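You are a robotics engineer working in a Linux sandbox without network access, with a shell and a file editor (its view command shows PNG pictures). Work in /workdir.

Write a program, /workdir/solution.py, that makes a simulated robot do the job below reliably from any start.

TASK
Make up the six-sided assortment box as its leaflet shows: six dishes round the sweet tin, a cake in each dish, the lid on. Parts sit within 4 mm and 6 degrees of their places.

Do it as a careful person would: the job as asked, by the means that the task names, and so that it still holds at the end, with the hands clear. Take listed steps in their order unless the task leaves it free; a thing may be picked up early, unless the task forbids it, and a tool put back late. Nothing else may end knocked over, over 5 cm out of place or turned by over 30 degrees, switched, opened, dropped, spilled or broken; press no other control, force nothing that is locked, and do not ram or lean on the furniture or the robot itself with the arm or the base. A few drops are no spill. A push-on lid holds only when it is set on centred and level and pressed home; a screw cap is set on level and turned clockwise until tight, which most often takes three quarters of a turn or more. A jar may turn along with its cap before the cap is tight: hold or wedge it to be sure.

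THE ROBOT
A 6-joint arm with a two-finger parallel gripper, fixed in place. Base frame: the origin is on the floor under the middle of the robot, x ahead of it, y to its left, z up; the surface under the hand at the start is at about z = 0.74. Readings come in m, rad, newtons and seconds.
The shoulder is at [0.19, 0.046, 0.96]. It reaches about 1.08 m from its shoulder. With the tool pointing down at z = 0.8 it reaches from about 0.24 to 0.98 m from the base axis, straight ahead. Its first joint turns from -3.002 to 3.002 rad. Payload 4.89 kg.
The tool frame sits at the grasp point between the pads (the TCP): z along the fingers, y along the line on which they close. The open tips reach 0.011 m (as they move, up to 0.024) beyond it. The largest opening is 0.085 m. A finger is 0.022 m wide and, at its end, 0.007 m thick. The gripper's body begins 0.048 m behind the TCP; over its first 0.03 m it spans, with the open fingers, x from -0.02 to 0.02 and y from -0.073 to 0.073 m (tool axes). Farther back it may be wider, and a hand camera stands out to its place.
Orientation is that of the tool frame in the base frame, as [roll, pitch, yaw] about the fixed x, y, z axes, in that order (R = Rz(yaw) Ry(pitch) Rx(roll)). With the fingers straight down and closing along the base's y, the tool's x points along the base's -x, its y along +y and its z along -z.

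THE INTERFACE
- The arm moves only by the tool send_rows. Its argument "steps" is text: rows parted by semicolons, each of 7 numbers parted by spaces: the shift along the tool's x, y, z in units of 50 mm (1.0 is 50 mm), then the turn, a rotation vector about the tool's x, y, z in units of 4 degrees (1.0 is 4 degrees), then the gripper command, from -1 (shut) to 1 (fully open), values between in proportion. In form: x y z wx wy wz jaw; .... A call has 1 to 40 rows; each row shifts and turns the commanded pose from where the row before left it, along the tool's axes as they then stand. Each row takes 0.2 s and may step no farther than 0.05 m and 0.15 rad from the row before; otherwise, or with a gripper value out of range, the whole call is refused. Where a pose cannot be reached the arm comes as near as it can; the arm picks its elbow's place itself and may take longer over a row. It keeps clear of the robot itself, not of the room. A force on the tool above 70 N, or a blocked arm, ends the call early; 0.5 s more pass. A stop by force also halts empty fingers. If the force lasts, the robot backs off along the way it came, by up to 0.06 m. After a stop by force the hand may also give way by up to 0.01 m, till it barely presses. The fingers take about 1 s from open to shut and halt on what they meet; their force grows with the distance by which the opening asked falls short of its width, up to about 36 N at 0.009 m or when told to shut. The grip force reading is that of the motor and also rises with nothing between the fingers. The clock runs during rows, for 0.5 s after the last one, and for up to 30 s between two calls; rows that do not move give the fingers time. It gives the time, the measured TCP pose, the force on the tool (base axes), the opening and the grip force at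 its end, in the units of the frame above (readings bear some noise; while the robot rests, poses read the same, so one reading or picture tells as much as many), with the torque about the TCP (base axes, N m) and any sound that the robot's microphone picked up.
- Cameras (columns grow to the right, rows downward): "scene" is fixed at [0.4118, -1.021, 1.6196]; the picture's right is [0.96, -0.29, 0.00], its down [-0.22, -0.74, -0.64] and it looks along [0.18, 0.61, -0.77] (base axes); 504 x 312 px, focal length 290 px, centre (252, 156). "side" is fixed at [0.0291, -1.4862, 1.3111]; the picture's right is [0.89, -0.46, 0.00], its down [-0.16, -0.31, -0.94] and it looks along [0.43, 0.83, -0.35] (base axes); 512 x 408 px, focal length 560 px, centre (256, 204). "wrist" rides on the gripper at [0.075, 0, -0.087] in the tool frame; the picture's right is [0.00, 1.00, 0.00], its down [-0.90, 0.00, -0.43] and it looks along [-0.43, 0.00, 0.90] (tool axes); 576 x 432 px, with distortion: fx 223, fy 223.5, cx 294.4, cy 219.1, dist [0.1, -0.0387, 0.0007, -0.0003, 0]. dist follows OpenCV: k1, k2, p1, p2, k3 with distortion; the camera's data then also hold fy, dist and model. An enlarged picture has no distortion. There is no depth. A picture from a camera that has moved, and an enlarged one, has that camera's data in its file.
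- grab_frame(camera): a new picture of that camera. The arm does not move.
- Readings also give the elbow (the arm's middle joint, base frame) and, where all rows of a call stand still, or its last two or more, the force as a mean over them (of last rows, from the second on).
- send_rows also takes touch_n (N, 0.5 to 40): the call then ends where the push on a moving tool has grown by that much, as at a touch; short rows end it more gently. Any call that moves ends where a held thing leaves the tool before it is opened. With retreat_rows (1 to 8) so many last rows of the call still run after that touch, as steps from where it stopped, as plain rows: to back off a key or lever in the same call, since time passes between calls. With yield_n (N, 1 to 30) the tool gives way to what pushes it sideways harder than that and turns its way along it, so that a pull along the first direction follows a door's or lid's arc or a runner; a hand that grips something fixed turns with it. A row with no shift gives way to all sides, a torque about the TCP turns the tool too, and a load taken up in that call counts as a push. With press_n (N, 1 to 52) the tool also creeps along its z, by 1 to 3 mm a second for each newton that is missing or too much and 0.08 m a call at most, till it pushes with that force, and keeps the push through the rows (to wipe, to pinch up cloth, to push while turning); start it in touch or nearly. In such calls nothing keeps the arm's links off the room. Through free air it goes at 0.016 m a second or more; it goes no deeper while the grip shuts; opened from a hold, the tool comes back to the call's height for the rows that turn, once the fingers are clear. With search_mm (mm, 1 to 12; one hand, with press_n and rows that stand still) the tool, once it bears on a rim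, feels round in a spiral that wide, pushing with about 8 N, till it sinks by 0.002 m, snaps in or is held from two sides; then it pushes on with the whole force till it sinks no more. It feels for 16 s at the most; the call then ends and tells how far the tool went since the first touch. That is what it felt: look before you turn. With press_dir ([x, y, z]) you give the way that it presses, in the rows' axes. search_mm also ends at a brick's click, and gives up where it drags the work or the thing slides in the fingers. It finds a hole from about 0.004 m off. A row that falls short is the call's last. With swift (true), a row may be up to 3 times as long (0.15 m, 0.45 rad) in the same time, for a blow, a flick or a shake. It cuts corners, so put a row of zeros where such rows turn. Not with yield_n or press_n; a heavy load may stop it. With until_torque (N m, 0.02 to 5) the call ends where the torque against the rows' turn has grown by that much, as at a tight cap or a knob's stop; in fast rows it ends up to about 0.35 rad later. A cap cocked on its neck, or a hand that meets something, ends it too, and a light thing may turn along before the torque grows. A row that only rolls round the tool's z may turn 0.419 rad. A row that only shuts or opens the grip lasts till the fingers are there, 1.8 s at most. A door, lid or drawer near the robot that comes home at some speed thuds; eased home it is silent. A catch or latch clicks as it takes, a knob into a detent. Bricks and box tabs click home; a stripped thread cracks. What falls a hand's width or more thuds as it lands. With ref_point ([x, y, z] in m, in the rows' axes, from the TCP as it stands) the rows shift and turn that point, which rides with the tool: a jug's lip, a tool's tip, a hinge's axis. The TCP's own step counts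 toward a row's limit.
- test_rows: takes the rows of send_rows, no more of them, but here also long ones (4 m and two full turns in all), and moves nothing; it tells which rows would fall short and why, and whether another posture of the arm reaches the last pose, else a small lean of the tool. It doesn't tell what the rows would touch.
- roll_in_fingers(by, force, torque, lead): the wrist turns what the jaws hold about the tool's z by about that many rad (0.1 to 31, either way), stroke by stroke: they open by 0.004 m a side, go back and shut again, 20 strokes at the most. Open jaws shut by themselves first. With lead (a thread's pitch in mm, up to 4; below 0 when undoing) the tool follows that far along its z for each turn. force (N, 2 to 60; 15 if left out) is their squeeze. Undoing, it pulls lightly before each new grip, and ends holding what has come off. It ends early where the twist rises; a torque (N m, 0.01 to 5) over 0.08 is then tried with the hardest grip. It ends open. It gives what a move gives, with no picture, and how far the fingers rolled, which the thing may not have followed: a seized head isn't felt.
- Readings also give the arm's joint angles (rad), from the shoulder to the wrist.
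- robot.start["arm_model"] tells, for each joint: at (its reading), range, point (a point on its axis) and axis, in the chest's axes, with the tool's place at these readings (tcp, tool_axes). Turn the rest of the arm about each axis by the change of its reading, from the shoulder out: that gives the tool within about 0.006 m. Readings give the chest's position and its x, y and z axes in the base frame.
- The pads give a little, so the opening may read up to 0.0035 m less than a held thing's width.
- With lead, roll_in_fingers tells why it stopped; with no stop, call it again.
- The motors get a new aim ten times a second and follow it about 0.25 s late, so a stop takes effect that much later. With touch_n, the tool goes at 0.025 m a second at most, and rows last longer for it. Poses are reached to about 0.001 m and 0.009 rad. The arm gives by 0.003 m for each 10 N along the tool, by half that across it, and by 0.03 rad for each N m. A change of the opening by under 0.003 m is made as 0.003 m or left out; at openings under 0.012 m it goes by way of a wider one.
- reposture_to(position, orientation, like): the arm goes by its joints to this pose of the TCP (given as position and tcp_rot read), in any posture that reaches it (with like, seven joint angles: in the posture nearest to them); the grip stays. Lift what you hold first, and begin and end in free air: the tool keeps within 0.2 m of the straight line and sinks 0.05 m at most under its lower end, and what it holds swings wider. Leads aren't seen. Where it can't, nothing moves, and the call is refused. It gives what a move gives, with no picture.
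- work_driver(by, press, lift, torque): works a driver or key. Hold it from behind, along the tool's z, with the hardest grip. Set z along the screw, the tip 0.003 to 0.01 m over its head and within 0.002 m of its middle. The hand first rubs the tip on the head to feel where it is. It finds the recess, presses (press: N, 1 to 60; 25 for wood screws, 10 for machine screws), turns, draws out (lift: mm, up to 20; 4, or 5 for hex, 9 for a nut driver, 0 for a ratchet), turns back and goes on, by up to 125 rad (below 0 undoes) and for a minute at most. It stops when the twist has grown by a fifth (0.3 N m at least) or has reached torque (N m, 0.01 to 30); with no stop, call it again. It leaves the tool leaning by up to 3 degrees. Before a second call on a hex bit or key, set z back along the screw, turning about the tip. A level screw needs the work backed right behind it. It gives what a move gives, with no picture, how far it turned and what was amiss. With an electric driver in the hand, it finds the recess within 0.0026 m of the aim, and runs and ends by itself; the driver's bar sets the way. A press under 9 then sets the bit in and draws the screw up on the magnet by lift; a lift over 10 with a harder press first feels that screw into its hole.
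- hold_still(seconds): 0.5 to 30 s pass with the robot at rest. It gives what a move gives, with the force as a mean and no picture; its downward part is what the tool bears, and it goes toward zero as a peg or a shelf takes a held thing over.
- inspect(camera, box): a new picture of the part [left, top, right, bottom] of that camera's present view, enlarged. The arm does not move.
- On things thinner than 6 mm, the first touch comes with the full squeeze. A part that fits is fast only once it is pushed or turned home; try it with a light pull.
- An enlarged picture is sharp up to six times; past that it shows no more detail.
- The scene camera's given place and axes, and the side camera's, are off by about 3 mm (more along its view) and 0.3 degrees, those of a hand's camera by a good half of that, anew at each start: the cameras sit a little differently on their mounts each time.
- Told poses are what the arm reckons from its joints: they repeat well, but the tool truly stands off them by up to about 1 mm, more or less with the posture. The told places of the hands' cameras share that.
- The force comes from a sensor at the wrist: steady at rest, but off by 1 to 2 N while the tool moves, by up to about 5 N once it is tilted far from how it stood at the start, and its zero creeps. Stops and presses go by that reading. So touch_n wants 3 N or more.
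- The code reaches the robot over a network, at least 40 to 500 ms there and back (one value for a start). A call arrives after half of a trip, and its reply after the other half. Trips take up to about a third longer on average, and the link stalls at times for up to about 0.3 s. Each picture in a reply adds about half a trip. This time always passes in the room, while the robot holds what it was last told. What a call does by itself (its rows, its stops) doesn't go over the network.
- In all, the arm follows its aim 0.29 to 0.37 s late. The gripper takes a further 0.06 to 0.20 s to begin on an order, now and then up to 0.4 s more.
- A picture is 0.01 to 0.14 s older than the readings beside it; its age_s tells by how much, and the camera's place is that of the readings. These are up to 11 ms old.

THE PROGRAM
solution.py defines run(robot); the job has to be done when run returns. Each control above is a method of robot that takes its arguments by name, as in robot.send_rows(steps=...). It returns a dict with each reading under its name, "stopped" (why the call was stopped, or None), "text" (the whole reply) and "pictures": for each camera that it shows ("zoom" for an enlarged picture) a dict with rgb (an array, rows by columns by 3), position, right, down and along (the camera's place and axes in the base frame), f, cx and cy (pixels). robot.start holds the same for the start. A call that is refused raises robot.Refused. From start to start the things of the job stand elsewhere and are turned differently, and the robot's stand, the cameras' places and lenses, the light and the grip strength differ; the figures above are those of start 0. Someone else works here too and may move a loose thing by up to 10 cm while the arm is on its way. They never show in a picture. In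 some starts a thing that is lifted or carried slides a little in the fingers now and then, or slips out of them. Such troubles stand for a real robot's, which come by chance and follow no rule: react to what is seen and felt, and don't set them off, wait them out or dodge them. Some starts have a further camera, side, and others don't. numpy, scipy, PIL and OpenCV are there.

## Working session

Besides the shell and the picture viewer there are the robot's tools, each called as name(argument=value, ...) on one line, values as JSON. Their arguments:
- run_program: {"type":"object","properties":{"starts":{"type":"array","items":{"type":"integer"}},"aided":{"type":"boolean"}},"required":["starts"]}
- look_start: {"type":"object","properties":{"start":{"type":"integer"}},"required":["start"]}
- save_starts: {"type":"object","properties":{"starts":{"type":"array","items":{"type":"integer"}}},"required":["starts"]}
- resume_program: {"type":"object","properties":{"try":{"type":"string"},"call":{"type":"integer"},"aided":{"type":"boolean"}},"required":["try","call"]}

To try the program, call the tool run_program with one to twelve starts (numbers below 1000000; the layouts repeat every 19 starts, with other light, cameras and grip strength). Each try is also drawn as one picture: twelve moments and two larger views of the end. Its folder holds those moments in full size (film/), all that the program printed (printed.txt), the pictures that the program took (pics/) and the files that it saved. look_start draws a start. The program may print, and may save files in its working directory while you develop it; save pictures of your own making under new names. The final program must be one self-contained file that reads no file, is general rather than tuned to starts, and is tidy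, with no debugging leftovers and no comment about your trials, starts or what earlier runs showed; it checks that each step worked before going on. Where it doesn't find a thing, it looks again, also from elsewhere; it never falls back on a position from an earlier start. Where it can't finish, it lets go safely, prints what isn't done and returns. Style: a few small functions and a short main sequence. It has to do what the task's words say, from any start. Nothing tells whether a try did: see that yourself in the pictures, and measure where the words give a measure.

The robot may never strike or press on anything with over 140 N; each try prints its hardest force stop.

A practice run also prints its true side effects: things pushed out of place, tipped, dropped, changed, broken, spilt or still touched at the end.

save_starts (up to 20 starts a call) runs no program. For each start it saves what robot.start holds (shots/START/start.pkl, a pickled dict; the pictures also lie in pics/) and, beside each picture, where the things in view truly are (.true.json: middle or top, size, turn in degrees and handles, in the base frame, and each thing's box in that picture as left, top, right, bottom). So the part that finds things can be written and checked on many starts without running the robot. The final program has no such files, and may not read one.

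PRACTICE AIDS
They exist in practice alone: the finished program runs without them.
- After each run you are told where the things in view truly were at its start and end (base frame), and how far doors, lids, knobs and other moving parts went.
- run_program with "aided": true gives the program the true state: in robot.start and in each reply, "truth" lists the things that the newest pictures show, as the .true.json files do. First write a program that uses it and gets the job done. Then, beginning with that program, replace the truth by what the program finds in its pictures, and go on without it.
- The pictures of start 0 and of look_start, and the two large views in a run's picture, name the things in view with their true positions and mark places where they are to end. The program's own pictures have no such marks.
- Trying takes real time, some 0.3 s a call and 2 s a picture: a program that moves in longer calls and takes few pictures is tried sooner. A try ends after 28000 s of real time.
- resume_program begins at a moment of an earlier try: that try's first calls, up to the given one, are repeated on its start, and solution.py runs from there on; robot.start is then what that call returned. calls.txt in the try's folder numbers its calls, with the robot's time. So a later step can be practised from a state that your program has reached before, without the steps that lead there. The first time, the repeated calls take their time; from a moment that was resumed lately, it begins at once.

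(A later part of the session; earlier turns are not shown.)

```bash
cd /workdir && cat src/c_arm.py src/d_bench.py
```

```text
# ---------------------------------------------------------------- the arm

SHOULDER = np.array([0.06, 0.0, 0.96])          # on the first joint's axis
CAMERA = np.array([0.075, 0.0, -0.087])         # in the tool frame
WIDE = 0.085
TURNS = np.arange(24) * math.pi / 12


class Pose(namedtuple('Pose', 'p heading lean roll', defaults=(0.0, 0.0))):
    """The TCP's place. The fingers point down, leaning toward the heading, and close across it,
    along a line that rises by roll."""

    @classmethod
    def of(cls, p, R):
        return cls(p, math.atan2(-R[0, 1], R[1, 1]), math.atan2(-R[2, 0], -R[2, 2]), math.asin(R[2, 1])).unwound()

    @property
    def R(self):
        (ch, sh), (cl, sl), (cr, sr) = ((math.cos(angle), math.sin(angle)) for angle in self[1:])
        level = np.array([[ch, -sh * cr, sh * sr], [sh, ch * cr, -ch * sr], [0, sr, cr]])
        return level @ [[-cl, 0, sl], [0, 1, 0], [-sl, 0, -cl]]

    def shifted(self, by):
        return self._replace(p=self.p + by)

    def posture(self):
        """The span of upper arm and forearm, and the angle of the last joint."""
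        _, y, z = self.R.T
        wrist = self.p - 0.242 * z - SHOULDER
        first = math.atan2(wrist[1], wrist[0]) - math.asin(min(1.0, 0.134 / math.hypot(*wrist[:2])))
        side = np.array([-math.sin(first), math.cos(first), 0])
        flat = side - z * (z @ side)
        flat /= np.linalg.norm(flat)
        ahead = np.cross(z, flat)
        last = math.atan2(y @ ahead, y @ flat)
        last += 2 * math.pi * round((first - self.heading - last) / (2 * math.pi))
        return np.linalg.norm(wrist - 0.1 * ahead - 0.134 * side), last

    def unwound(self):
        """The same pose, with the heading counted so that the last joint is within half a turn."""
        return self._replace(heading=self.heading + 2 * math.pi * round(self.posture()[1] / (2 * math.pi)))

    def reachable(self, spare=0.0):
        span, last = self.posture()
        return 0.25 < span < 0.808 - spare and abs(last) < 2.98 - 15 * spare

    def within_reach(self, pull=0.0):
        """The pose drawn toward the robot by pull, and as much further as the arm needs."""
        inward = -bearing(math.atan2(self.p[1], self.p[0] - SHOULDER[0]))
        pose = self.shifted(inward * pull)
        for _ in range(4):
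            pose = pose.shifted(inward * max(0.0, pose.posture()[0] - 0.808))
        return pose


def between(start, goal, step, turning=0.13):
    """Poses from start (left out) to goal."""
    count = max(1, math.ceil(np.linalg.norm(goal.p - start.p) / step),
                math.ceil(math.dist(start[1:], goal[1:]) / turning))
    return [Pose(*(a + (b - a) * k / count for a, b in zip(start, goal))) for k in range(1, count + 1)]


def tip_reach(gap):
    """How far the fingertips lie beyond the TCP."""
    return math.sqrt(0.0571 ** 2 - (gap / 2 - 0.0049) ** 2) - 0.0325


def hand_spheres(gap):
    """The hand as balls (x, y, z, radius) in the tool frame."""
    tip, half = tip_reach(gap), gap / 2
    finger = [(x * 0.0075, half + 0.0035, tip - 0.0035, 0.0035) for x in (-1, 1)]
    finger += [(x * 0.0045, half + 0.0065, tip - back, 0.0065) for x in (-1, 1) for back in (0.011, 0.024)]
    finger += [(0, half + 0.012, tip - 0.045, 0.014), (0, 0.053, -0.045, 0.021), (0, 0.053, -0.075, 0.021)]
    middle = [(0, 0, -0.07, 0.022), (0, 0, -0.125, 0.04), (0, 0, -0.18, 0.045), (0, 0, -0.24, 0.06),
              (0.083, 0, -0.094, 0.027), (0.05, 0, -0.1, 0.02), (-0.043, 0, -0.095, 0.025)]
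    return np.concatenate([finger, np.array(finger) * [1, -1, 1, 1], middle])


class Obstacles:
    """Upright convex prisms, each given by its outline and its top."""

    def __init__(self, prisms):
        planes = [np.vstack([np.c_[side_normals(outline), (side_normals(outline) * outline).sum(1)], [*UP, top]])
                  for outline, top in prisms]
        self.planes, self.firsts = np.concatenate(planes), np.cumsum([0] + [len(rows) for rows in planes[:-1]])

    def clearance(self, pose, spheres):
        beyond = (pose.p + spheres[:, :3] @ pose.R.T) @ self.planes[:, :3].T - self.planes[:, 3]
        return (np.maximum.reduceat(beyond, self.firsts, axis=1) - spheres[:, 3:]).min()


def route(start, goal, spheres, obstacles, step):
    """Up, across and down: the lowest way that keeps clear, bent toward the robot if that helps."""
    margin = min(0.015, *(obstacles.clearance(pose, spheres) - 0.002 for pose in (start, goal)))
    low = max(start.p[2], goal.p[2])
    for z, pull in itertools.product(np.arange(low, max(low, 1.1) + 0.02, 0.02), (0.0, 0.06, 0.12)):
        first, last = (pose.shifted(UP * (z - pose.p[2])) for pose in (start, goal))
        across = [first] + between(first, last, step / (1 + 4 * pull))
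        across = [pose.within_reach(pull * math.sin(math.pi * k / (len(across) - 1))) for k, pose in enumerate(across)]
        if all(obstacles.clearance(pose, spheres) >= margin for pose in across):
            return across + [goal]
    raise Trouble('there is no free way for the hand')


class Arm:
    """Sends poses as rows and keeps track of the commanded pose."""

    def __init__(self, robot):
        self.robot, self.gap = robot, WIDE
        self.take(robot.start, anew=True)

    def take(self, reply, anew=False):
        self.now = reply
        self.p, self.R = np.array(reply['position'], float), Rotation.from_euler('xyz', reply['tcp_rot']).as_matrix()
        if anew:
            self.aim, self.pose = (self.p, self.R), Pose.of(self.p, self.R)

    def send(self, poses, **options):
        """Runs one row for each pose. Returns why the rows were stopped, if they were."""
        for first in range(0, len(poses), 40):
            rows = []
            for pose in poses[first:first + 40]:
                p, R = self.aim
                rows.append([*R.T @ (pose.p - p) / 0.05, *Rotation.from_matrix(R.T @ pose.R).as_rotvec(degrees=True) / 4,
                             2 * self.gap / WIDE - 1])
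                self.aim, self.pose = (pose.p, pose.R), pose
            reply = self.robot.send_rows(steps='; '.join(' '.join(f'{v:.5f}' for v in row) for row in rows), **options)
            self.take(reply, anew=bool(reply['stopped']) or 'press_n' in options)
            if reply['stopped']:
                return reply['stopped']
        return None

    def follow(self, goals, step=0.047, **options):
        poses = [self.pose]
        for goal in goals:
            poses += between(poses[-1], goal, step)
        return self.send(poses[1:] + poses[-1:], **options)

    def move(self, goals, step=0.047):
        """A move through free air."""
        stopped = self.follow(goals, step)
        if stopped:
            raise Trouble(f'the move was stopped: {stopped}')
        self.take(self.now, anew=True)

    def grip(self, gap):
        self.gap = gap
        self.send([self.pose] * 3)

    def picture(self, points=None):
        """An undistorted wrist picture, enlarged to take in the points if there are any."""
        box = [0, 0, 576, 432]
        if points is not None:
            lens = self.robot.start['pictures']['wrist']
            local = ((points - self.p) @ self.R - CAMERA) @ np.array([[0, 1, 0], [-0.903, 0, -0.43], [-0.43, 0, 0.903]]).T
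            slopes = local[:, :2] / np.maximum(local[:, 2:], 0.01)
            square = (slopes ** 2).sum(1, keepdims=True).clip(0, 2)
            bulge = 1 + lens['dist'][0] * square + lens['dist'][1] * square ** 2
            pixels = [lens['cx'], lens['cy']] + lens['f'] * slopes * bulge
            box = [*pixels.min(0).clip(0, [556, 412]), *pixels.max(0).clip(20, [576, 432])]
        return self.robot.inspect(camera='wrist', box=[int(v) for v in box])['pictures']['zoom']

    def fingers(self):
        """The corners of each finger's end."""
        gap = self.now['finger_gap']
        corners = np.array(list(itertools.product((-0.012, 0.012), (gap / 2 - 0.001, gap / 2 + 0.012),
                                                  (tip_reach(gap) + 0.001, -0.04))))
        return [self.p + (corners * [1, side, 1]) @ self.R.T for side in (-1, 1)]


# ---------------------------------------------------------------- looking round

COUNTS = {'dish': 6, 'tin': 1, **dict.fromkeys(CAKES, 2), 'lid': 1}
ON_TABLE = np.array([3, 3, 0, 0, 0, 60])        # how unsure a guess is: x, y, z and the three turns
ANY_HEIGHT = np.array([3, 3, 4, 0, 0, 60])


def prisms(thing):
    """The part as obstacles: the walls of a hollow one, else its whole body."""
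    outline = thing.outline
    if thing.kind in ('base', 'dish'):
        inward = side_normals(outline) * (0.009 if thing.kind == 'base' else WALL)
        return [(np.array([a, b, b - step, a - step]), thing.top)
                for a, b, step in zip(outline, np.roll(outline, -1, 0), inward)]
    return [(outline, thing.top)] + (prisms(thing._replace(kind='knob')) if thing.kind == 'lid' else [])


def disc(middle, radius, top=0.0):
    return np.concatenate([middle + regular(8, radius) + UP * z for z in (0, top)])


def azimuth(p):
    return math.atan2(p[1] - SHOULDER[1], p[0] - SHOULDER[0])


class Bench:
    """The arm, what is known about the things on the table, and the ways of finding out."""

    def __init__(self, robot):
        self.arm = Arm(robot)
        self.tone = table_tone([robot.start['pictures']['wrist']])
        self.mount = np.zeros(6)
        self.base = self.table = None
        self.loose = []         # parts that are not yet in their places
        self.packed = {}        # parts in their places, by step, in the base's axes
        self.held = None        # the part in the fingers, in the tool's axes
        self.origin = None      # where that part was taken from
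        self.misses = []        # where a part seemed to be and was not

    def in_box(self):
        return [part.carried(self.base) for part in self.packed.values()]

    def obstacles(self):
        things = [self.base, *self.loose, *self.in_box()]
        return Obstacles(self.table.tall + [prism for thing in things for prism in prisms(thing)])

    def travel(self, goal):
        spheres = hand_spheres(self.arm.gap)
        if self.held:
            rim = self.held.place(self.held.shape.edges.point[::2, 0] * [1, 1, 0])
            spheres = np.concatenate([spheres, np.c_[rim, np.zeros(len(rim))]])
        step = 0.03 if self.held else 0.042
        self.arm.move(route(self.arm.pose, goal, spheres, self.obstacles(), step), step + 0.005)

    def view(self, points=None):
        view = View(self.arm.picture(points), self.tone, self.mount)
        for finger in self.arm.fingers():
            view.hide(finger)
        return view

    def look_over(self, middle, radius, height):
        """A view of a disc from as nearly straight above as the arm can reach."""
        obstacles, spheres, options = self.obstacles(), hand_spheres(WIDE), []
        for heading, lean in itertools.product(TURNS, (0, -0.15, -0.3, -0.45, 0.15)):
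            eye = middle + UP * height - bearing(heading) * max(0, radius - (0.32 - lean) * height)
            wanted = Pose(eye - Pose(eye, heading, lean).R @ CAMERA, heading, lean).unwound()
            pose = wanted.within_reach()
            if abs(pose.posture()[1]) < 2.95 and obstacles.clearance(pose, spheres) > 0.015:
                cost = 60 * apart(pose.p, wanted.p) + 3 * abs(lean) + 0.3 * abs(pose.heading - self.arm.pose.heading)
                options.append((cost, len(options), pose))
        if not options:
            raise Trouble('the camera cannot get over the place')
        self.arm.gap = WIDE
        self.travel(min(options)[-1])
        return self.view(disc(middle, radius, 0.03))

    def sweep(self, azimuths):
        """Wide views from high over the table."""
        arm, views = self.arm, []
        arm.gap = WIDE
        arm.move([pose.within_reach() for pose in between(arm.pose, arm.pose.shifted(UP * (1.12 - arm.pose.p[2])), 0.04)])
        for angle in sorted(azimuths, reverse=azimuth(arm.p) > np.mean(azimuths)):
            arm.move([Pose(SHOULDER + 0.68 * bearing(angle) + 0.16 * UP, angle + math.pi / 2, -0.15).unwound()])
            views.append(self.view())
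        return views

    def find_base(self):
        """Finds the base and the table's outline, and learns how the camera sits on the hand."""
        scene = self.arm.robot.grab_frame(camera='scene')['pictures']['scene']
        seen = spot([View(scene, table_tone([scene]), np.zeros(6))], 'base', (0.5, 0), 0.7, 0.008, least=0.4)
        for azimuths in ([azimuth(seen[0].p)] if seen else [], np.arange(-1.5, 1.6, 0.3)):
            views = self.sweep(azimuths) if len(azimuths) else []
            for base in spot(views, 'base', (0.4, 0), 0.8, 0.004) if views else []:
                views = []
                for turned, z in ((1.9, 0.97), (0, 0.97), (-1.9, 0.97), (-1.9, 0.87), (0, 0.87)):
                    pose = Pose(np.array([*base.p[:2], z]), azimuth(base.p) + turned, 0.0)
                    self.arm.move([pose.unwound().within_reach()])
                    views.append(self.view(disc(base.p, 0.155)))
                mount, base, error = fit_mount(views, base)
                if error < 0.6:
                    self.mount, self.base = mount, base
                    return
        raise Trouble('the base was not found')

    def survey(self, shift=0.0):
        """Maps the table afresh and lists the loose parts, those lying amiss in the box first."""
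        inside = self.refind_base() if self.table else None
        views = self.sweep(azimuth(self.base.p) + shift + np.arange(-2.5, 3) * 0.28)
        self.table, self.loose = TableMap(views, self.base), []
        for kind, count in COUNTS.items():
            name, cell = {'lid': 'knob'}.get(kind, kind), 0.004 if kind == 'dish' else 0.003
            packed = [part.outline for part in self.in_box() if part.kind == kind]
            strays = spot([inside], name, self.base.p, 0.17, cell / 2, packed, TABLE + 0.006) if inside else []
            found = spot(views, name, self.table.outline.mean(0), 0.8, cell, [self.base.outline],
                         least={'knob': 0.15, 'tin': 0.4}.get(name, 0.5))
            found = ([thing for thing in strays if outside(self.base.outline, thing.p) < 0]
                     + [thing for thing in found if outside(self.base.outline, thing.p) > 0 and self.table.open_at(thing.p)])
            self.loose += sorted((thing._replace(kind=kind) for thing in found), key=self.missed)[:count - len(packed)]
        for lid in self.of_kind('lid'):
            self.examine(lid)

    def missed(self, thing):
        return sum(miss.kind == thing.kind and apart(miss.p, thing.p) < 0.02 for miss in self.misses)

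    def of_kind(self, kind):
        return [thing for thing in self.loose if thing.kind == kind]

    def forget(self, thing):
        self.loose = [other for other in self.loose if other.kind != thing.kind or apart(other.p, thing.p) > 0.035]

    def note(self, thing):
        self.forget(thing)
        self.loose.append(thing)
        return thing

    def refind_base(self):
        """Looks into the box from above, notes where its base stands and returns the view."""
        for radius, height in ((0.15, 0.30), (0.27, 0.42), (0.15, 0.30)):
            view = self.look_over(self.base.p, radius, height)
            base, share = fit(view, self.base, ON_TABLE)
            if share > 0.6 and radius < 0.2:
                self.base = base
                return view
            for base in spot([view], 'base', self.base.p, 0.3, 0.003, tones=list(TONES)[1:])[:1]:
                self.base = Thing.upright('base', base.p, self.base.yaw + wrap(base.yaw - self.base.yaw, SIXTH))
        raise Trouble('the base is not where it was')

    def examine(self, rough):
        """Looks at a loose part from above and returns it as it really lies, or None."""
        kind = 'knob' if rough.kind == 'lid' else rough.kind
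        radius, height = {'lid': (0.15, 0.30), 'dish': (0.09, 0.23)}.get(rough.kind, (0.05, 0.22))
        view = self.look_over(rough.p, radius, height)
        self.forget(rough)
        guesses = spot([view], kind, rough.p, radius + 0.02, 0.002 if kind == 'dish' else 0.001, foot=rough.p[2])
        for guess in sorted(guesses, key=lambda guess: apart(guess.p, rough.p))[:2]:
            thing, share = fit(view, guess, ANY_HEIGHT if kind in CAKES else ON_TABLE)
            if share > 0.55 and kind in CAKES:
                thing = read_pattern(view, thing)
            if share > 0.55 and thing:
                if kind == 'knob':
                    lid = Thing.upright('lid', thing.p, lid_yaw(view, thing))
                    thing = fit(view, lid, ON_TABLE * [0.05, 0.05, 1, 1, 1, 0.5], (0.002, 0.001))[0]
                    for tin in spot([view], 'tin', thing.p, 0.14, 0.002)[:1 - sum(
                            part.kind == 'tin' for part in self.loose + self.in_box())]:
                        self.note(tin)
                return self.note(thing)
        self.misses.append(rough)
        return None

    def find(self, kind):
        """The loose part of this kind that is nearest to the robot, exactly as it lies."""
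        for shift in (None, 0.0, 0.14, -0.07):
            if shift is not None:
                self.survey(shift)
            known = sorted(self.of_kind(kind), key=lambda thing: (
                self.missed(thing), outside(self.base.outline, thing.p) > 0, apart(thing.p, SHOULDER)))
            thing = self.examine(known[0]) if known else None
            if thing:
                return thing
        raise Trouble(f'no {kind} was found')
```

```bash
cd /workdir && cat src/e_steps.py dev/debug.py; cat dev/l.sh dev/lv.py dev/m.py
```

```text
# ---------------------------------------------------------------- picking and placing

# Height of the fingertips over the part's foot; openings to come down with, to hold with and to let go with.
Grip = namedtuple('Grip', 'tips wide shut loose')
GRIPS = {'dish': Grip(0.0065, 0.026, 0.0, 0.015), 'tin': Grip(0.027, 0.080, 0.053, 0.070),
         'lid': Grip(0.055, 0.055, 0.018, 0.042), **{cake: Grip(0.018, 0.060, 0.037, 0.051) for cake in CAKES}}
FLOOR = 0.0045          # of the base
CARRY = 0.045           # a carried part's height over the table
TOUCH = 4.0
PAD = 0.006             # from a fingertip to the middle of what it holds
LEANS = (0, 0.12, -0.12, 0.24, -0.24, 0.36, -0.36, 0.48, -0.48, 0.6)


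def places():
    """Where the parts belong, in the base's axes and in the leaflet's order."""
    angles = np.arange(6) * SIXTH
    return ([Thing.upright('dish', 0.070 * bearing(angle) + FLOOR * UP, angle) for angle in angles]
            + [Thing.upright('tin', FLOOR * UP)]
            + [Thing.upright(kind, 0.075 * bearing(angle) + (FLOOR + WALL) * UP, angle) for kind, angle in zip(CAKES * 2, angles)]
            + [Thing.upright('lid', 0.012 * UP)])


def alike(goal):
    """All the ways round in which a part looks the same."""
    return [goal.nudged([0, 0, 0, 0, 0, yaw]) for yaw in np.arange(0, 6.28, goal.shape.period or math.pi / 6)]


def holds(thing, any_wall):
    """Poses for taking the part. A dish goes into the box by its short wall."""
    grip = GRIPS[thing.kind]
    spots = [(np.zeros(3), heading, 0.0) for heading in TURNS]
    if thing.kind == 'dish':
        normals = side_normals(WEDGE)
        middles = (WEDGE + np.roll(WEDGE, -1, 0)) / 2 - normals * (WALL / 2 + 0.0008)
        spots = [(middles[wall], thing.yaw + math.atan2(normals[wall, 1], normals[wall, 0]) + side * math.pi / 2,
                  side * FLARE) for wall in (range(4) if any_wall else [2]) for side in (-1, 1)]
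    for (point, heading, roll), lean in itertools.product(spots, LEANS):
        pad = Pose(thing.place(point + UP * (grip.tips + PAD + 0.011 * abs(math.sin(lean)))), heading, lean, roll)
        yield pad.shifted(pad.R[:, 2] * (PAD - tip_reach(grip.shut))).unwound()


def pose_for(held, goal):
    """The pose of the hand that brings the held part to the goal."""
    R = goal.R @ held.R.T
    return Pose.of(goal.p - R @ held.p, R)


def plan(bench, thing, goals, any_wall=False):
    """The best hold on the part, with the one of the goals to take it to. None if nothing works."""
    grip, obstacles = GRIPS[thing.kind], bench.obstacles()

    def awkwardness(pose, gap):
        if not (pose.reachable(0.006) and pose.shifted(UP * 0.07).reachable()):
            return math.inf
        room = obstacles.clearance(pose, hand_spheres(gap))
        return 6 * abs(pose.lean) + 12 * abs(pose.roll) + 400 * max(0, 0.008 - room) if room > 0.0005 else math.inf

    best, least = None, math.inf
    takes = [(awkwardness(take, grip.wide) + 0.15 * abs(take.heading - bench.arm.pose.heading), take)
             for take in holds(thing, any_wall)]
    for first, take in sorted(takes, key=lambda entry: entry[0]):
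        held = thing.seen_from(take)
        for goal in goals if first < least else []:
            put = pose_for(held, goal)
            cost = (first + awkwardness(put, grip.loose) + 0.3 * abs(put.heading - take.heading)
                    + 2 * apart(goal.p, thing.p))
            if cost < least:
                best, least = (take, goal), cost
    return best


def see_held(bench, also=()):
    """Checks that the part is still in the fingers and notes how it sits there. Returns the view."""
    arm = bench.arm
    guess = bench.held.carried(arm)
    view = bench.view(np.concatenate([guess.body(0.012), *also]))
    pads = Thing('pads', arm.p + arm.R[:, 2] * (tip_reach(arm.gap) - PAD), arm.R)
    if guess.kind == 'dish':
        thing, share = fit(view, guess, (3, 0.5, 1.5, 15, 50, 10), (0.006, 0.003, 0.0015, 0.001), pads)
    elif guess.kind == 'lid':
        knob, share = fit(view, guess._replace(kind='knob'), (1.5, 0.5, 1, 0, 0, 0), pivot=pads)
        thing = fit(view, knob._replace(kind='lid'), (0, 0, 0, 5, 15, 20), (0.003, 0.001), pads)[0]
    else:
        thing, share = fit(view, guess, (2, 1, 1, 10, 20, 0), pivot=pads)
    if share < 0.4:
        raise Trouble(f'the {guess.kind} is not in the fingers')
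    bench.held = thing.seen_from(arm)
    if thing.kind != 'lid':
        view.hide(thing.body(0.002))
    return view


def pick_up(bench, thing, take):
    arm, grip = bench.arm, GRIPS[thing.kind]
    target = thing._replace(kind='knob') if thing.kind == 'lid' else thing
    arm.gap = grip.wide
    bench.travel(take.shifted(UP * (target.shape.top - grip.tips + 0.014)))
    spread = (0.5, 0.5, 3, 0, 0, 0) if thing.kind in CAKES else (1.5, 1.5, 0, 0, 0, 10)
    seen, share = fit(bench.view(target.body(0.015)), target, spread)
    if share < 0.45:
        raise Trouble(f'the {thing.kind} no longer lies where it was')
    thing, take = seen._replace(kind=thing.kind), take.shifted(seen.p - thing.p)
    if arm.follow([take], 0.005, touch_n=TOUCH):
        raise Trouble(f'the fingers met something on the way to the {thing.kind}')
    arm.grip(grip.shut)
    bench.forget(thing)
    bench.held, bench.origin = thing.seen_from(arm), thing
    arm.move([take.shifted(UP * 0.006), take.shifted(UP * max(0.03, TABLE + CARRY + 0.015 * (thing.kind == 'lid') - thing.p[2]))], 0.015)
    see_held(bench)


def let_go(bench):
    """Opens the fingers and lifts them clear. Returns the part where it was left."""
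    arm = bench.arm
    thing = bench.note(bench.held.carried(arm))
    arm.grip(GRIPS[thing.kind].loose)
    bench.held = None
    arm.move([arm.pose.shifted(UP * 0.045).within_reach()], 0.015)
    return thing


def lower(bench, goal, slack=0.002):
    """Lowers the held part to the goal, feeling for a touch. Tells whether it got there."""
    pose = pose_for(bench.held, goal)
    bench.arm.follow([pose], 0.003, touch_n=TOUCH)
    return bench.arm.p[2] - pose.p[2] < slack


def put_down(bench, goal):
    bench.travel(pose_for(bench.held, goal).shifted(UP * 0.03))
    see_held(bench)
    lower(bench, goal)
    let_go(bench)


def set_aside(bench, thing):
    """Moves a part to a free place on the table that is in easy reach."""
    bench.survey()
    thing = bench.examine(thing)
    if not thing:
        raise Trouble('the part to be moved aside is gone')
    table, size = bench.table, np.linalg.norm(thing.shape.outline, axis=1).max()
    free = table.bare & (outside(table.outline, table.grid) < 0)
    for other in [bench.base, *bench.loose]:
        free &= outside(other.outline, table.grid) > 0
    room = cv2.distanceTransform(np.uint8(free), cv2.DIST_L2, 5) * table.CELL
    cost = (np.linalg.norm(table.grid - thing.p, axis=-1) + 9 * np.maximum(0, size + 0.04 - room)
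            + 9 * np.maximum(0, abs(np.linalg.norm((table.grid - SHOULDER)[..., :2], axis=-1) - 0.63) - 0.15))
    spot_ = table.grid[np.unravel_index(np.where(room > size + 0.01, cost, 99).argmin(), cost.shape)]
    way = plan(bench, thing, [Thing.upright(thing.kind, [*spot_[:2], TABLE], yaw) for yaw in thing.yaw + TURNS[::2]], True)
    if not way or room.max() <= size + 0.01:
        raise Trouble(f'the {thing.kind} cannot be moved aside')
    pick_up(bench, thing, way[0])
    put_down(bench, way[1])


def roomiest(bench, goal):
    """The dish shifted to where it passes the base's wall and its neighbours with most room."""
    shifts = level_grid((0, 0), 0.003, 0.00025, 0).reshape(-1, 1, 3)
    corners = goal.outline + shifts
    room = -outside(bench.base.place(regular(6, 0.109)), corners).max(1)
    for other in bench.in_box():
        normals = side_normals(other.outline)
        room = np.minimum(room, (corners @ normals.T - (normals * other.outline).sum(1)).min(1).max(1))
    best = (room - 0.05 * np.linalg.norm(shifts[:, 0], axis=1)).argmax()
    return goal._replace(p=goal.p + shifts[best, 0])


def seat(bench, place, step):
    """Brings the held part over its place in the box, and down into it."""
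    arm = bench.arm
    hover = UP * {'dish': 0.030, 'lid': 0.030}.get(place.kind, 0.028)
    for _ in range(4):
        bench.travel(pose_for(bench.held, place.carried(bench.base)).shifted(hover))
        base, share = fit(see_held(bench, [bench.base.body(0.005)]), bench.base, ON_TABLE * [0.5, 0.5, 1, 1, 1, 0.2])
        if share < 0.4:
            raise Trouble('the base is not where it was')
        bench.base = base
        goal = place.carried(base)
        entry = roomiest(bench, goal).nudged([0, 0, 0.001, 0, 0, 0]) if goal.kind == 'dish' else goal
        arm.move([pose_for(bench.held, entry).shifted(hover - UP * 0.002)])
        if lower(bench, entry, 0.005):
            if goal.kind == 'dish':
                lower(bench, goal.nudged([0.0008, -0.001 * (0 < step < 5), 0, 0, 0, 0]))
            if goal.kind == 'lid':
                arm.send([arm.pose] * 10, press_n=30, press_dir=list(-arm.R[2]))
            return let_go(bench)
        arm.move([arm.pose.shifted(UP * 0.008)])
    raise Trouble(f'the {place.kind} does not go down into its place')


# ---------------------------------------------------------------- the job

def check(bench, view, step):
    """The part that lies at a step's place, if any, and whether it sits well there."""
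    place = places()[step].carried(bench.base)
    target = place._replace(kind='knob') if place.kind == 'lid' else place
    if place.kind != 'dish':
        target = min(spot([view], target.kind, target.p, 0.07, 0.001, foot=target.p[2]) or [target],
                     key=lambda thing: apart(thing.p, place.p))
    thing, share = fit(view, target, ANY_HEIGHT * [1, 1, 0.1, 1, 1, 0.5])
    if share > 0.5 and place.kind in CAKES:
        thing = read_pattern(view, thing)
    if share <= 0.5 or not thing:
        return None, False
    thing = thing._replace(kind=place.kind)
    turned = abs(wrap(thing.yaw - place.yaw, place.shape.period)) if place.kind in ('dish', *CAKES) else 0
    return thing, apart(thing.p, place.p) < 0.0027 and turned < 0.07 and thing.tilt < 0.1


def move_in(bench, step):
    """One go at a step. Tells whether the part now sits in its place."""
    place = places()[step]
    thing = bench.find(place.kind)
    for lid in bench.of_kind('lid'):
        if place.kind != 'lid' and min(outside(lid.outline, thing.p), apart(lid.p, bench.base.p) - 0.22) < 0:
            set_aside(bench, lid)
            return False
    way = plan(bench, thing, alike(place.carried(bench.base)))
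    if not way:
        set_aside(bench, thing)
        return False
    pick_up(bench, thing, way[0])
    left = seat(bench, way[1].seen_from(bench.base), step)
    thing, good = check(bench, bench.refind_base(), step)
    if good:
        bench.forget(left)
        bench.packed[step] = thing.seen_from(bench.base)
    return good


def free_hand(bench):
    """Puts back what the fingers still hold, and lifts them."""
    arm = bench.arm
    if bench.held:
        try:
            see_held(bench)
            arm.move([arm.pose.shifted(UP * max(0, TABLE + CARRY - bench.held.carried(arm).p[2]))], 0.015)
            put_down(bench, bench.origin)
        except Trouble:
            let_go(bench)
    arm.follow([arm.pose.shifted(UP * 0.04).within_reach()], 0.02)


def fill(bench, step):
    """Gets one part into its place, whatever slips or is moved on the way."""
    lost = False
    for _ in range(10):
        try:
            if lost:
                free_hand(bench)
                bench.survey()
            lost = False
            if move_in(bench, step):
                return
        except Trouble as trouble:
            print(f'Part {step + 1}: {trouble}.')
            lost = True
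    raise Trouble(f'the {places()[step].kind} could not be put in its place')


def run(robot):
    bench = Bench(robot)
    try:
        bench.find_base()
        bench.survey()
        leaflet = max(bench.table.tall, key=lambda prism: prism[1])[0]
        bench.base = min(alike(bench.base), key=lambda base: apart(leaflet.mean(0), base.place([0.1, 0, 0])))
        for step in range(len(places())):
            fill(bench, step)
    except Trouble as trouble:
        print(f'Not done: {trouble}.')


# ================= DEBUG (dev only)
import os, sys, traceback, pickle, time
np.set_printoptions(precision=1, suppress=True, linewidth=200)
_LOG = open('log.txt', 'w'); _N = [0]; _B = [None]
def _log(*a): print('%6.1f' % (_B[0].arm.now['t'] if _B[0] else 0), *a, file=_LOG, flush=True)
def _t(th): return 'None' if th is None else '%s(%.1f %.1f z%.1f y%.1f t%.1f)' % (th.kind, *(th.p - [0, 0, TABLE]) * 1e3, math.degrees(th.yaw), math.degrees(th.tilt))
def _p(p): return '[%.0f %.0f z%.1f h%.2f l%.2f r%.2f]' % (*(p.p - [0, 0, TABLE]) * 1e3, *p[1:])
_init = Bench.__init__
def _i(self, robot): _init(self, robot); _B[0] = self
Bench.__init__ = _i
_view = Bench.view
def _v(self, points=None):
    v = _view(self, points); _N[0] += 1; v.n = _N[0]; v.im = np.uint8(v.rgb).copy()
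    pickle.dump(dict(pic=dict(rgb=np.uint8(v.rgb), position=v.told, right=v.told_axes[:, 0], down=v.told_axes[:, 1], along=v.told_axes[:, 2], f=v.f, cx=v.middle[0] + .5, cy=v.middle[1] + .5),
                     tone=self.tone, mount=self.mount, p=self.arm.p, R=self.arm.R, gap=self.arm.now['finger_gap'], fingers=self.arm.fingers(), held=self.held and tuple(self.held), base=self.base and tuple(self.base),
                     truth=self.arm.now.get('truth'), who=sys._getframe(1).f_code.co_name), open('v%03d.pkl' % v.n, 'wb'))
    return v
Bench.view = _v
_fit = fit
def fit(view, guess, spread, *a, **k):
    th, q = _fit(view, guess, spread, *a, **k)
    d = th.seen_from(guess)
    _log('  fit#%d' % view.n, sys._getframe(1).f_code.co_name, _t(th), 'q%.2f' % q, 'd', d.p * 1e3, np.degrees(Rotation.from_matrix(d.R).as_rotvec()))
    cv2.polylines(view.im, [np.int32(view.pixels(th.place(th.shape.outline + UP * th.shape.face)).clip(-9999, 9999) * 16)], True, (0, 0, 255), 1, cv2.LINE_AA, 4)
    for p in trace(view, th, 0.001).pixel: cv2.circle(view.im, tuple(np.int32(p)), 1, (0, 255, 255), -1)
    cv2.imwrite('d%03d.jpg' % view.n, np.uint8(view.im * (0.7 + 0.3 * view.clear[..., None]))[..., ::-1])
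    return th, q
_rp = read_pattern
def read_pattern(view, cake):
    th = _rp(view, cake); _log('  pattern', _t(th)); return th
_send = Arm.send
def _s(self, poses, **o):
    r = _send(self, poses, **o); g = poses[-1]
    _log('   send', len(poses), _p(g), 'gap %.0f/%.1f F%.1f' % (self.gap * 1e3, self.now['finger_gap'] * 1e3, self.now['finger_force']), 'err', (self.p - g.p) * 1e3, Rotation.from_matrix(self.R @ g.R.T).as_rotvec() * 1e3, 'f', np.array(self.now['ft_force']), o or '', 'STOP ' + r if r else '', self.now.get('sound') or self.now.get('sounds') or '')
    if r or o.get('press_n'): _log('   text', self.now['text'][:400].replace('\n', ' | '))
    return r
Arm.send = _s
def _wrap(name, owner=None):
    f = getattr(owner, name) if owner else globals()[name]
    def show(x): return _t(x) if isinstance(x, Thing) else _p(x) if isinstance(x, Pose) else '(' + ', '.join(show(y) for y in x) + ')' if isinstance(x, tuple) else str(x) if isinstance(x, (int, float, str, bool, np.bool_)) or x is None else '.'
    def g(*a, **k):
        _log('>', name, *(show(x) for x in a[1:])); t0 = time.process_time()
        try: r = f(*a, **k)
        except Trouble as e: _log('!', name, e); raise
        if r is not None or name in ('plan', 'examine'): _log('<', name, show(r), 'cpu %.1f' % (time.process_time() - t0))
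        if name == 'survey': _log('  loose', ' '.join(_t(x) for x in a[0].loose), 'tall', [(np.round(o.mean(0)[:2], 2).tolist(), h) for o, h in a[0].table.tall])
        return r
    setattr(owner, name, g) if owner else globals().__setitem__(name, g)
for _n in ('plan', 'pick_up', 'set_aside', 'seat', 'check', 'fill', 'let_go', 'lower', 'roomiest', 'free_hand', 'put_down'):
    if _n in globals(): _wrap(_n)
for _n in ('survey', 'examine', 'find_base'): _wrap(_n, Bench)
_run = run
def run(robot):
    try: _run(robot)
    except Exception: _log(traceback.format_exc()); raise
    finally: print('t', _B[0].arm.now['t'], 'views', _N[0], 'packed', len(_B[0].packed))
#!/bin/bash
# l.sh run 'from' 'to' [all]
f=$(ls -d /workdir/runs/$1 | tail -1)/log.txt
sed -n "/$2/,/$3/p" $f | if [ -z "$4" ]; then grep -vE "^ *[0-9.]+ +(text|send [0-9]+ .*\] +$)|cpu 0.[01]$|> (lower|roomiest|let_go|check|plan)" ; else grep -v " text "; fi | sed 's/  */ /g; s/the commanded pose is now the measured one//; s/{.touch_n.: 4.0}/T/' | cut -c1-${W:-170}
import sys,glob,pickle,time
exec(''.join(open(f).read() for f in sorted(glob.glob('/workdir/src/[a-z]_*.py'))))
np.set_printoptions(precision=1,suppress=True,linewidth=200)
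def load(d,n):
    e=pickle.load(open(glob.glob('/workdir/runs/'+d)[-1]+'/v%03d.pkl'%n,'rb')); v=View(e['pic'],e['tone'],e['mount'])
    for f in e['fingers']: v.hide(f)
    e['held']=e['held'] and Thing(*e['held']); e['base']=e['base'] and Thing(*e['base'])
    return v,e
def T(th): return 'None' if th is None else '%s(%.1f %.1f z%.1f y%.1f t%.1f)' % (th.kind, *(th.p - [0, 0, TABLE]) * 1e3, math.degrees(th.yaw), math.degrees(th.tilt))
def D(th,g):
    d=th.seen_from(g); return str(d.p*1e3)+str(np.degrees(Rotation.from_matrix(d.R).as_rotvec()))
def draw(v,*ths):
    im=np.uint8(v.rgb*(0.7+0.3*v.clear[...,None])).copy()
    for th in ths:
        cv2.polylines(im,[np.int32(v.pixels(th.place(th.shape.outline+UP*th.shape.face))*16)],True,(0,0,255),1,cv2.LINE_AA,4)
        for p in trace(v,th,.001).pixel: cv2.circle(im,tuple(np.int32(p)),1,(0,255,255),-1)
    return im
def show(ims,nc=3,W=520):
    H=W*3//4; out=[]
    for im in ims:
        k=min(W/im.shape[1],H/im.shape[0]); im=cv2.resize(im,None,fx=k,fy=k)[:H,:W]; o=np.zeros((H,W,3),np.uint8); o[:im.shape[0],:im.shape[1]]=im; out.append(o)
    while len(out)%nc: out.append(out[0]*0)
    cv2.imwrite('/workdir/dev/z.png',np.vstack([np.hstack(out[k:k+nc]) for k in range(0,len(out),nc)])[...,::-1])
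import sys,glob,cv2,numpy as np,pickle,os
# m.py rundir n,n,a-b [cols] [width]
d=glob.glob('/workdir/runs/'+sys.argv[1])[-1]; idx=[]
for p in sys.argv[2].split(','):
    idx+=list(range(int(p.split('-')[0]),int(p.split('-')[-1])+1))
nc=int(sys.argv[3]) if len(sys.argv)>3 else 3; W=int(sys.argv[4]) if len(sys.argv)>4 else 520; H=W*3//4
ims=[]
for i in idx:
    f=f'{d}/d{i:03d}.jpg'
    im=cv2.imread(f) if os.path.exists(f) else pickle.load(open(f'{d}/v{i:03d}.pkl','rb'))['pic']['rgb'][...,::-1]
    k=min(W/im.shape[1],H/im.shape[0]); im=cv2.resize(im,None,fx=k,fy=k,interpolation=cv2.INTER_AREA if k<1 else cv2.INTER_LINEAR)[:H,:W]
    o=np.zeros((H,W,3),np.uint8); o[:im.shape[0],:im.shape[1]]=im; cv2.putText(o,str(i),(5,20),0,.6,(0,255,255),2); ims.append(o)
while len(ims)%nc: ims.append(ims[0]*0)
cv2.imwrite('/workdir/dev/z.png',np.vstack([np.hstack(ims[k:k+nc]) for k in range(0,len(ims),nc)]))
```

```bash
cd /workdir && ls runs; grep -n "> fill" runs/010_start1/log.txt; W=200 dev/l.sh 010_start1 'fill 7' 'XXXX' all | head -90
```

```text
002_start4
003_start4
004_start4
005_start4
006_start0
007_start1
007_start10
007_start11
007_start13
007_start16
007_start18
007_start3
007_start6
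007_start7
007_start8
008_start0
008_start4
009_start0
009_start4
010_start0
010_start1
010_start4
010_start7
23:  45.2 > fill 0
60:  74.2 > fill 1
97: 103.2 > fill 2
134: 130.6 > fill 3
171: 164.6 > fill 4
210: 197.2 > fill 5
293: 291.2 > fill 6
373: 369.5 > fill 7
407: 394.9 > fill 8
 369.5 > fill 7
 369.5 > examine lotus(480.7 -9.1 z0.0 y0.0 t0.0)
 372.6 send 11 [518 56 z133.0 h1.05 l0.00 r0.00] gap 85/85.1 F0.2 err [-0.2 -0.8 -1.3] [-1.8 -3.1 -3.6] f [0.3 0.5 0.4] 
 372.6 fit#75 examine lotus(480.6 -8.7 z-0.8 y0.0 t0.0) q1.00 d [-0.1 0.4 -0.8] [0. 0. 0.]
 372.6 pattern lotus(480.6 -8.7 z-0.8 y8.0 t0.0)
 372.6 < examine lotus(480.6 -8.7 z-0.8 y8.0 t0.0) cpu 0.3
 372.6 > plan lotus(480.6 -8.7 z-0.8 y8.0 t0.0) .
 372.6 < plan ([481 -9 z40.2 h0.79 l0.00 r0.00], lotus(835.0 84.3 z7.5 y-3.2 t0.0)) cpu 0.1
 372.6 > pick_up lotus(480.6 -8.7 z-0.8 y8.0 t0.0) [481 -9 z40.2 h0.79 l0.00 r0.00]
 375.4 send 6 [481 -9 z66.2 h0.79 l0.00 r0.00] gap 60/60.0 F0.2 err [0.3 0.1 0.1] [-0.4 -4.7 8.2] f [0.5 0.5 0.1] 
 375.4 fit#76 pick_up lotus(480.8 -8.8 z-0.4 y8.0 t0.0) q0.71 d [ 0.2 -0.1 0.4] [0. 0. 0.]
 377.6 send 7 [481 -9 z40.6 h0.79 l0.00 r0.00] gap 60/60.0 F0.1 err [ 0.4 0.2 -0.4] [5.4 2.5 0.2] f [0.3 0.3 0.5] T 
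 379.6 send 3 [481 -9 z40.6 h0.79 l0.00 r0.00] gap 37/39.1 F4.1 err [0.5 0.3 0.5] [5.4 2.5 0.2] f [0.9 0.3 2.4] 
 381.2 send 5 [481 -9 z86.0 h0.79 l0.00 r0.00] gap 37/38.8 F3.3 err [ 0.7 -0. -0.5] [5.4 2.5 0.2] f [ 0.1 0.1 -1.5] 
 381.2 fit#77 see_held lotus(482.4 -8.2 z43.7 y8.0 t0.2) q0.57 d [ 1.5 0.7 -0.3] [ 0.1 -0.2 -0. ]
 381.2 > seat lotus(75.0 -0.0 z-732.5 y0.0 t0.0) 7
 385.3 send 16 [834 84 z77.3 h0.59 l-0.00 r0.01] gap 37/38.8 F3.5 err [ 0.3 -1.6 -0.5] [-6.1 -3.1 -3.7] f [ 0.3 0.3 -0.3] 
 385.3 fit#78 see_held lotus(835.6 82.5 z34.6 y-3.4 t0.4) q0.43 d [ 0.1 0. -0.4] [ 0. -0. -0.]
 385.3 fit#78 seat base(760.9 88.5 z0.0 y-3.1 t0.0) q1.00 d [0.7 0.1 0. ] [0. 0. 0.]
 386.6 send 2 [835 84 z75.7 h0.59 l-0.00 r0.01] gap 37/38.8 F3.5 err [-0.3 0.4 0.1] [ 0.1 4.2 -4.5] f [ 0.2 -0.1 -0.2] 
 386.6 > lower lotus(835.8 84.4 z7.5 y-3.1 t0.0) 0.005
 389.3 send 10 [835 84 z49.7 h0.59 l-0.00 r0.01] gap 37/38.8 F3.5 err [ 0.4 -0.5 0.6] [0.1 4.2 4.5] f [0.5 0.7 0. ] T 
 389.3 < lower True cpu 0.0
 389.3 > let_go
 391.0 send 3 [835 84 z49.7 h0.59 l-0.00 r0.01] gap 51/51.7 F0.2 err [ 0.3 -0.5 0.7] [-5.7 -3.4 4.5] f [0.3 0.2 0.1] 
 392.7 send 5 [835 84 z94.7 h0.59 l-0.00 r0.01] gap 51/51.7 F0.1 err [-0. -0.4 -0.1] [-5.7 -3.4 4.5] f [ 0.4 -0.1 -1. ] 
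 392.7 < let_go lotus(836.0 83.9 z8.1 y-2.9 t0.2) cpu 0.0
 392.7 < seat lotus(836.0 83.9 z8.1 y-2.9 t0.2) cpu 0.1
 394.9 send 7 [779 99 z213.0 h0.52 l0.00 r0.00] gap 85/85.1 F0.0 err [ 0. -0.4 0.4] [4.1 0.1 2. ] f [ 0.6 0.2 -0.1] 
 394.9 fit#79 refind_base base(760.3 88.4 z0.0 y-3.2 t0.0) q1.00 d [-0.6 -0.1 0. ] [ 0. 0. -0.]
 394.9 > check . 7
 394.9 fit#79 check lotus(834.6 82.9 z7.5 y-3.2 t0.0) q0.79 d [-0.5 -1.4 -0. ] [0. 0. 0.]
 394.9 pattern lotus(834.6 82.9 z7.5 y-3.2 t0.0)
 394.9 < check (lotus(834.6 82.9 z7.5 y-3.2 t0.0), True) cpu 0.1
 394.9 > fill 8
 394.9 > examine mung(483.7 -144.1 z0.0 y0.0 t0.0)
 398.3 send 12 [549 -107 z133.0 h0.52 l0.00 r0.00] gap 85/85.1 F0.0 err [-0.4 0.1 -0.3] [5.8 1.1 2. ] f [0. 0.5 0.5] 
 398.3 fit#80 examine mung(483.7 -143.1 z-0.3 y0.0 t0.0) q1.00 d [-0. 0. -0.3] [0. 0. 0.]
 398.3 pattern mung(483.7 -143.1 z-0.3 y33.0 t0.0)
 398.3 < examine mung(483.7 -143.1 z-0.3 y33.0 t0.0) cpu 0.2
 398.3 > plan mung(483.7 -143.1 z-0.3 y33.0 t0.0) .
 398.3 < plan ([484 -143 z40.7 h0.52 l0.00 r0.00], mung(801.3 151.2 z7.5 y56.8 t0.0)) cpu 0.2
 398.3 > pick_up mung(483.7 -143.1 z-0.3 y33.0 t0.0) [484 -143 z40.7 h0.52 l0.00 r0.00]
 401.2 send 6 [484 -143 z66.7 h0.52 l0.00 r0.00] gap 60/60.4 F0.0 err [-0.7 -0.3 0.4] [-6.3 -0.2 -7. ] f [0.5 0.4 0.2] 
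 401.2 fit#81 pick_up mung(484.0 -143.2 z0.2 y33.0 t0.0) q0.71 d [ 0.1 -0.2 0.5] [0. 0. 0.]
 403.5 send 7 [484 -143 z41.1 h0.52 l0.00 r-0.00] gap 60/60.4 F0.0 err [0.7 0.1 0.5] [ 1.1 -5.1 3. ] f [-0.1 0.2 0.1] T 
 405.8 send 3 [484 -143 z41.1 h0.52 l0.00 r-0.00] gap 37/45.2 F1.1 err [0.6 0.2 0.1] [ 1.1 -5.1 3. ] f [0. 0.4 0. ] STOP stopped in row 3: the held thing left the tool;  
 407.3 send 5 [484 -143 z86.0 h0.52 l0.00 r0.00] gap 37/37.2 F0.1 err [-0.2 -0. -0.5] [-2.9 1.8 4. ] f [ 0.2 0. -1. ] STOP stopped in row 5: the held thing left the tool;  
 407.3 ! pick_up the move was stopped: stopped in row 5: the held thing left the tool; 
 407.3 > free_hand
 407.3 fit#82 see_held mung(482.8 -143.6 z44.5 y33.1 t0.5) q0.07 d [-0.1 0. -0. ] [ 0. 0. -0.]
 407.3 > let_go
 409.1 send 3 [484 -143 z85.5 h0.53 l-0.00 r-0.00] gap 51/51.1 F0.1 err [-0.1 0.3 0.4] [ 0. -0. 0.] f [ 0.5 0. -0.9] 
 410.9 send 5 [484 -143 z130.5 h0.53 l-0.00 r-0.00] gap 51/51.1 F0.0 err [-0.2 0.2 -0.3] [ 0. -0. 0.] f [ 0. 0.4 -0.7] 
 410.9 < let_go mung(482.9 -143.5 z44.5 y33.1 t0.5) cpu 0.0
 412.4 send 4 [484 -143 z170.2 h0.53 l-0.00 r-0.00] gap 51/51.1 F0.1 err [ 0.1 0.2 -0.4] [ 0. -0. 0.] f [ 0.1 0. -0.8] 
 412.4 > survey
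 415.7 send 13 [778 99 z213.0 h0.52 l0.00 r0.00] gap 85/85.1 F0.0 err [ 0.2 0.1 -0.7] [0. 1.2 4. ] f [ 0.4 0. -0.6] 
 415.7 fit#83 refind_base base(760.5 88.4 z0.0 y-3.1 t0.0) q1.00 d [ 0.2 -0. 0. ] [0. 0. 0.]
 417.7 send 6 [779 99 z380.0 h0.53 l-0.00 r0.00] gap 85/85.1 F0.1 err [ 0. -0.1 -0.3] [ 0.5 -0.9 -2. ] f [ 0. 0.2 -0.7] 
 421.6 send 16 [521 500 z380.0 h2.40 l-0.15 r0.00] gap 85/85.1 F0.2 err [ 1.1 0.8 -0.4] [0.2 2.5 0. ] f [ 0.5 -0.2 0. ] 
 423.7 send 6 [641 353 z380.0 h2.12 l-0.15 r0.00] gap 85/85.1 F0.2 err [ 0.1 -0.9 0.3] [ 2.5 -0.3 -2.5] f [ 0.1 0.4 -0.7] 
 425.9 send 6 [716 178 z380.0 h1.84 l-0.15 r0.00] gap 85/85.1 F0.1 err [-0.2 0.2 1. ] [-1.5 -2. 1.5] f [-0.3 0.4 -0.3] 
 427.9 send 6 [740 -10 z380.0 h1.56 l-0.15 r0.00] gap 85/85.1 F0.1 err [-0.5 -0.5 0. ] [ 2. 1.5 -3. ] f [ 0.2 0.8 -0.5] 
 429.9 send 6 [711 -197 z380.0 h1.28 l-0.15 r0.00] gap 85/85.1 F0.2 err [-0.3 0.8 1.3] [-0.5 -1.5 1.5] f [ 0.4 0.9 -0.5] 
 432.0 send 6 [631 -369 z380.0 h1.00 l-0.15 r0.00] gap 85/85.1 F0.0 err [0.1 0.5 0.4] [-0.9 -1.3 2.5] f [ 0.5 0.5 -0.1] 
 432.0 > examine lid(627.7 343.7 z0.0 y0.0 t0.0)
 440.8 send 24 [638 362 z213.0 h1.05 l0.00 r0.00] gap 85/85.1 F0.0 err [ 2.9 -1. -1.8] [-0.7 0.9 -3.6] f [0.2 0.3 0. ] 
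 440.8 fit#90 examine knob(625.3 348.9 z0.0 y0.0 t0.0) q0.71 d [0.6 0.2 0. ] [0. 0. 0.]
 440.8 fit#90 examine lid(625.3 348.9 z0.0 y30.4 t0.0) q0.33 d [0. 0. 0.] [0. 0. 0.4]
 440.8 < examine lid(625.3 348.9 z0.0 y30.4 t0.0) cpu 0.2
 440.8 loose lotus(462.7 142.7 z0.0 y0.0 t0.0) mung(585.7 163.7 z0.0 y0.0 t0.0) mung(483.7 -145.3 z0.0 y0.0 t0.0) taro(573.7 -241.3 z0.0 y0.0 t0.0) taro(546.7 -304.3 z0.0 y0.0 t0.0) lid(625.3 348.9 z0
 440.8 > examine mung(483.7 -145.3 z0.0 y0.0 t0.0)
 444.7 send 15 [521 -80 z133.0 h1.05 l0.00 r0.00] gap 85/85.1 F0.1 err [-0.2 -0.6 1.1] [ 0.2 0.4 -3.6] f [0.5 0.1 0.4] 
 444.7 fit#91 examine mung(484.0 -147.0 z-3.4 y0.0 t0.0) q0.83 d [ 0.4 -0.7 -3.4] [0. 0. 0.]
 444.7 pattern mung(484.0 -147.0 z-3.4 y32.0 t0.0)
 444.7 < examine mung(484.0 -147.0 z-3.4 y32.0 t0.0) cpu 0.3
 444.7 > plan mung(484.0 -147.0 z-3.4 y32.0 t0.0) .
 444.7 < plan ([484 -147 z37.6 h1.05 l0.00 r0.00], mung(801.5 151.2 z7.5 y56.9 t0.0)) cpu 0.2
 444.7 > pick_up mung(484.0 -147.0 z-3.4 y32.0 t0.0) [484 -147 z37.6 h1.05 l0.00 r0.00]
 447.5 send 6 [484 -147 z63.6 h1.05 l0.00 r0.00] gap 60/60.4 F0.1 err [-0.3 0.2 -0.6] [0.8 1.4 5.4] f [ 0.5 0. -0.1] 
 447.5 fit#92 pick_up mung(484.3 -147.0 z-0.6 y32.0 t0.0) q0.50 d [ 0.2 -0.1 2.8] [0. 0. 0.]
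 449.6 send 6 [484 -147 z40.4 h1.05 l0.00 r0.00] gap 60/60.4 F0.1 err [ 0.1 -0.5 1. ] [ 0.8 1.4 -3.6] f [0.1 0.3 0.3] T 
 451.5 send 3 [484 -147 z40.4 h1.05 l0.00 r0.00] gap 37/37.6 F2.5 err [-0.1 -0.5 0.3] [ 0.8 1.4 -3.6] f [0.4 0.4 0.5] 
 453.2 send 5 [484 -147 z86.0 h1.05 l0.00 r0.00] gap 37/37.6 F2.6 err [-0.3 -0.2 0.9] [ 0.3 0.5 -3.6] f [ 0.2 0.4 -1.5] 
 453.2 fit#93 see_held mung(484.3 -145.1 z45.5 y32.0 t0.2) q0.47 d [ 1. 1.2 -0.1] [ 0.1 -0.1 -0. ]
 453.2 > seat mung(37.5 65.0 z-732.5 y60.0 t0.0) 8
 457.6 send 18 [802 149 z76.9 h1.48 l-0.00 r0.00] gap 37/37.6 F2.3 err [-0.4 0.8 -0.4] [-0.6 -4.1 0.3] f [ 0.7 0.1 -0.6] 
 457.6 fit#94 see_held mung(800.9 152.0 z34.7 y56.9 t0.2) q0.27 d [-0.2 0.3 -0.4] [ 0. 0. -0.]
 457.6 ! seat the mung is not in the fingers
```

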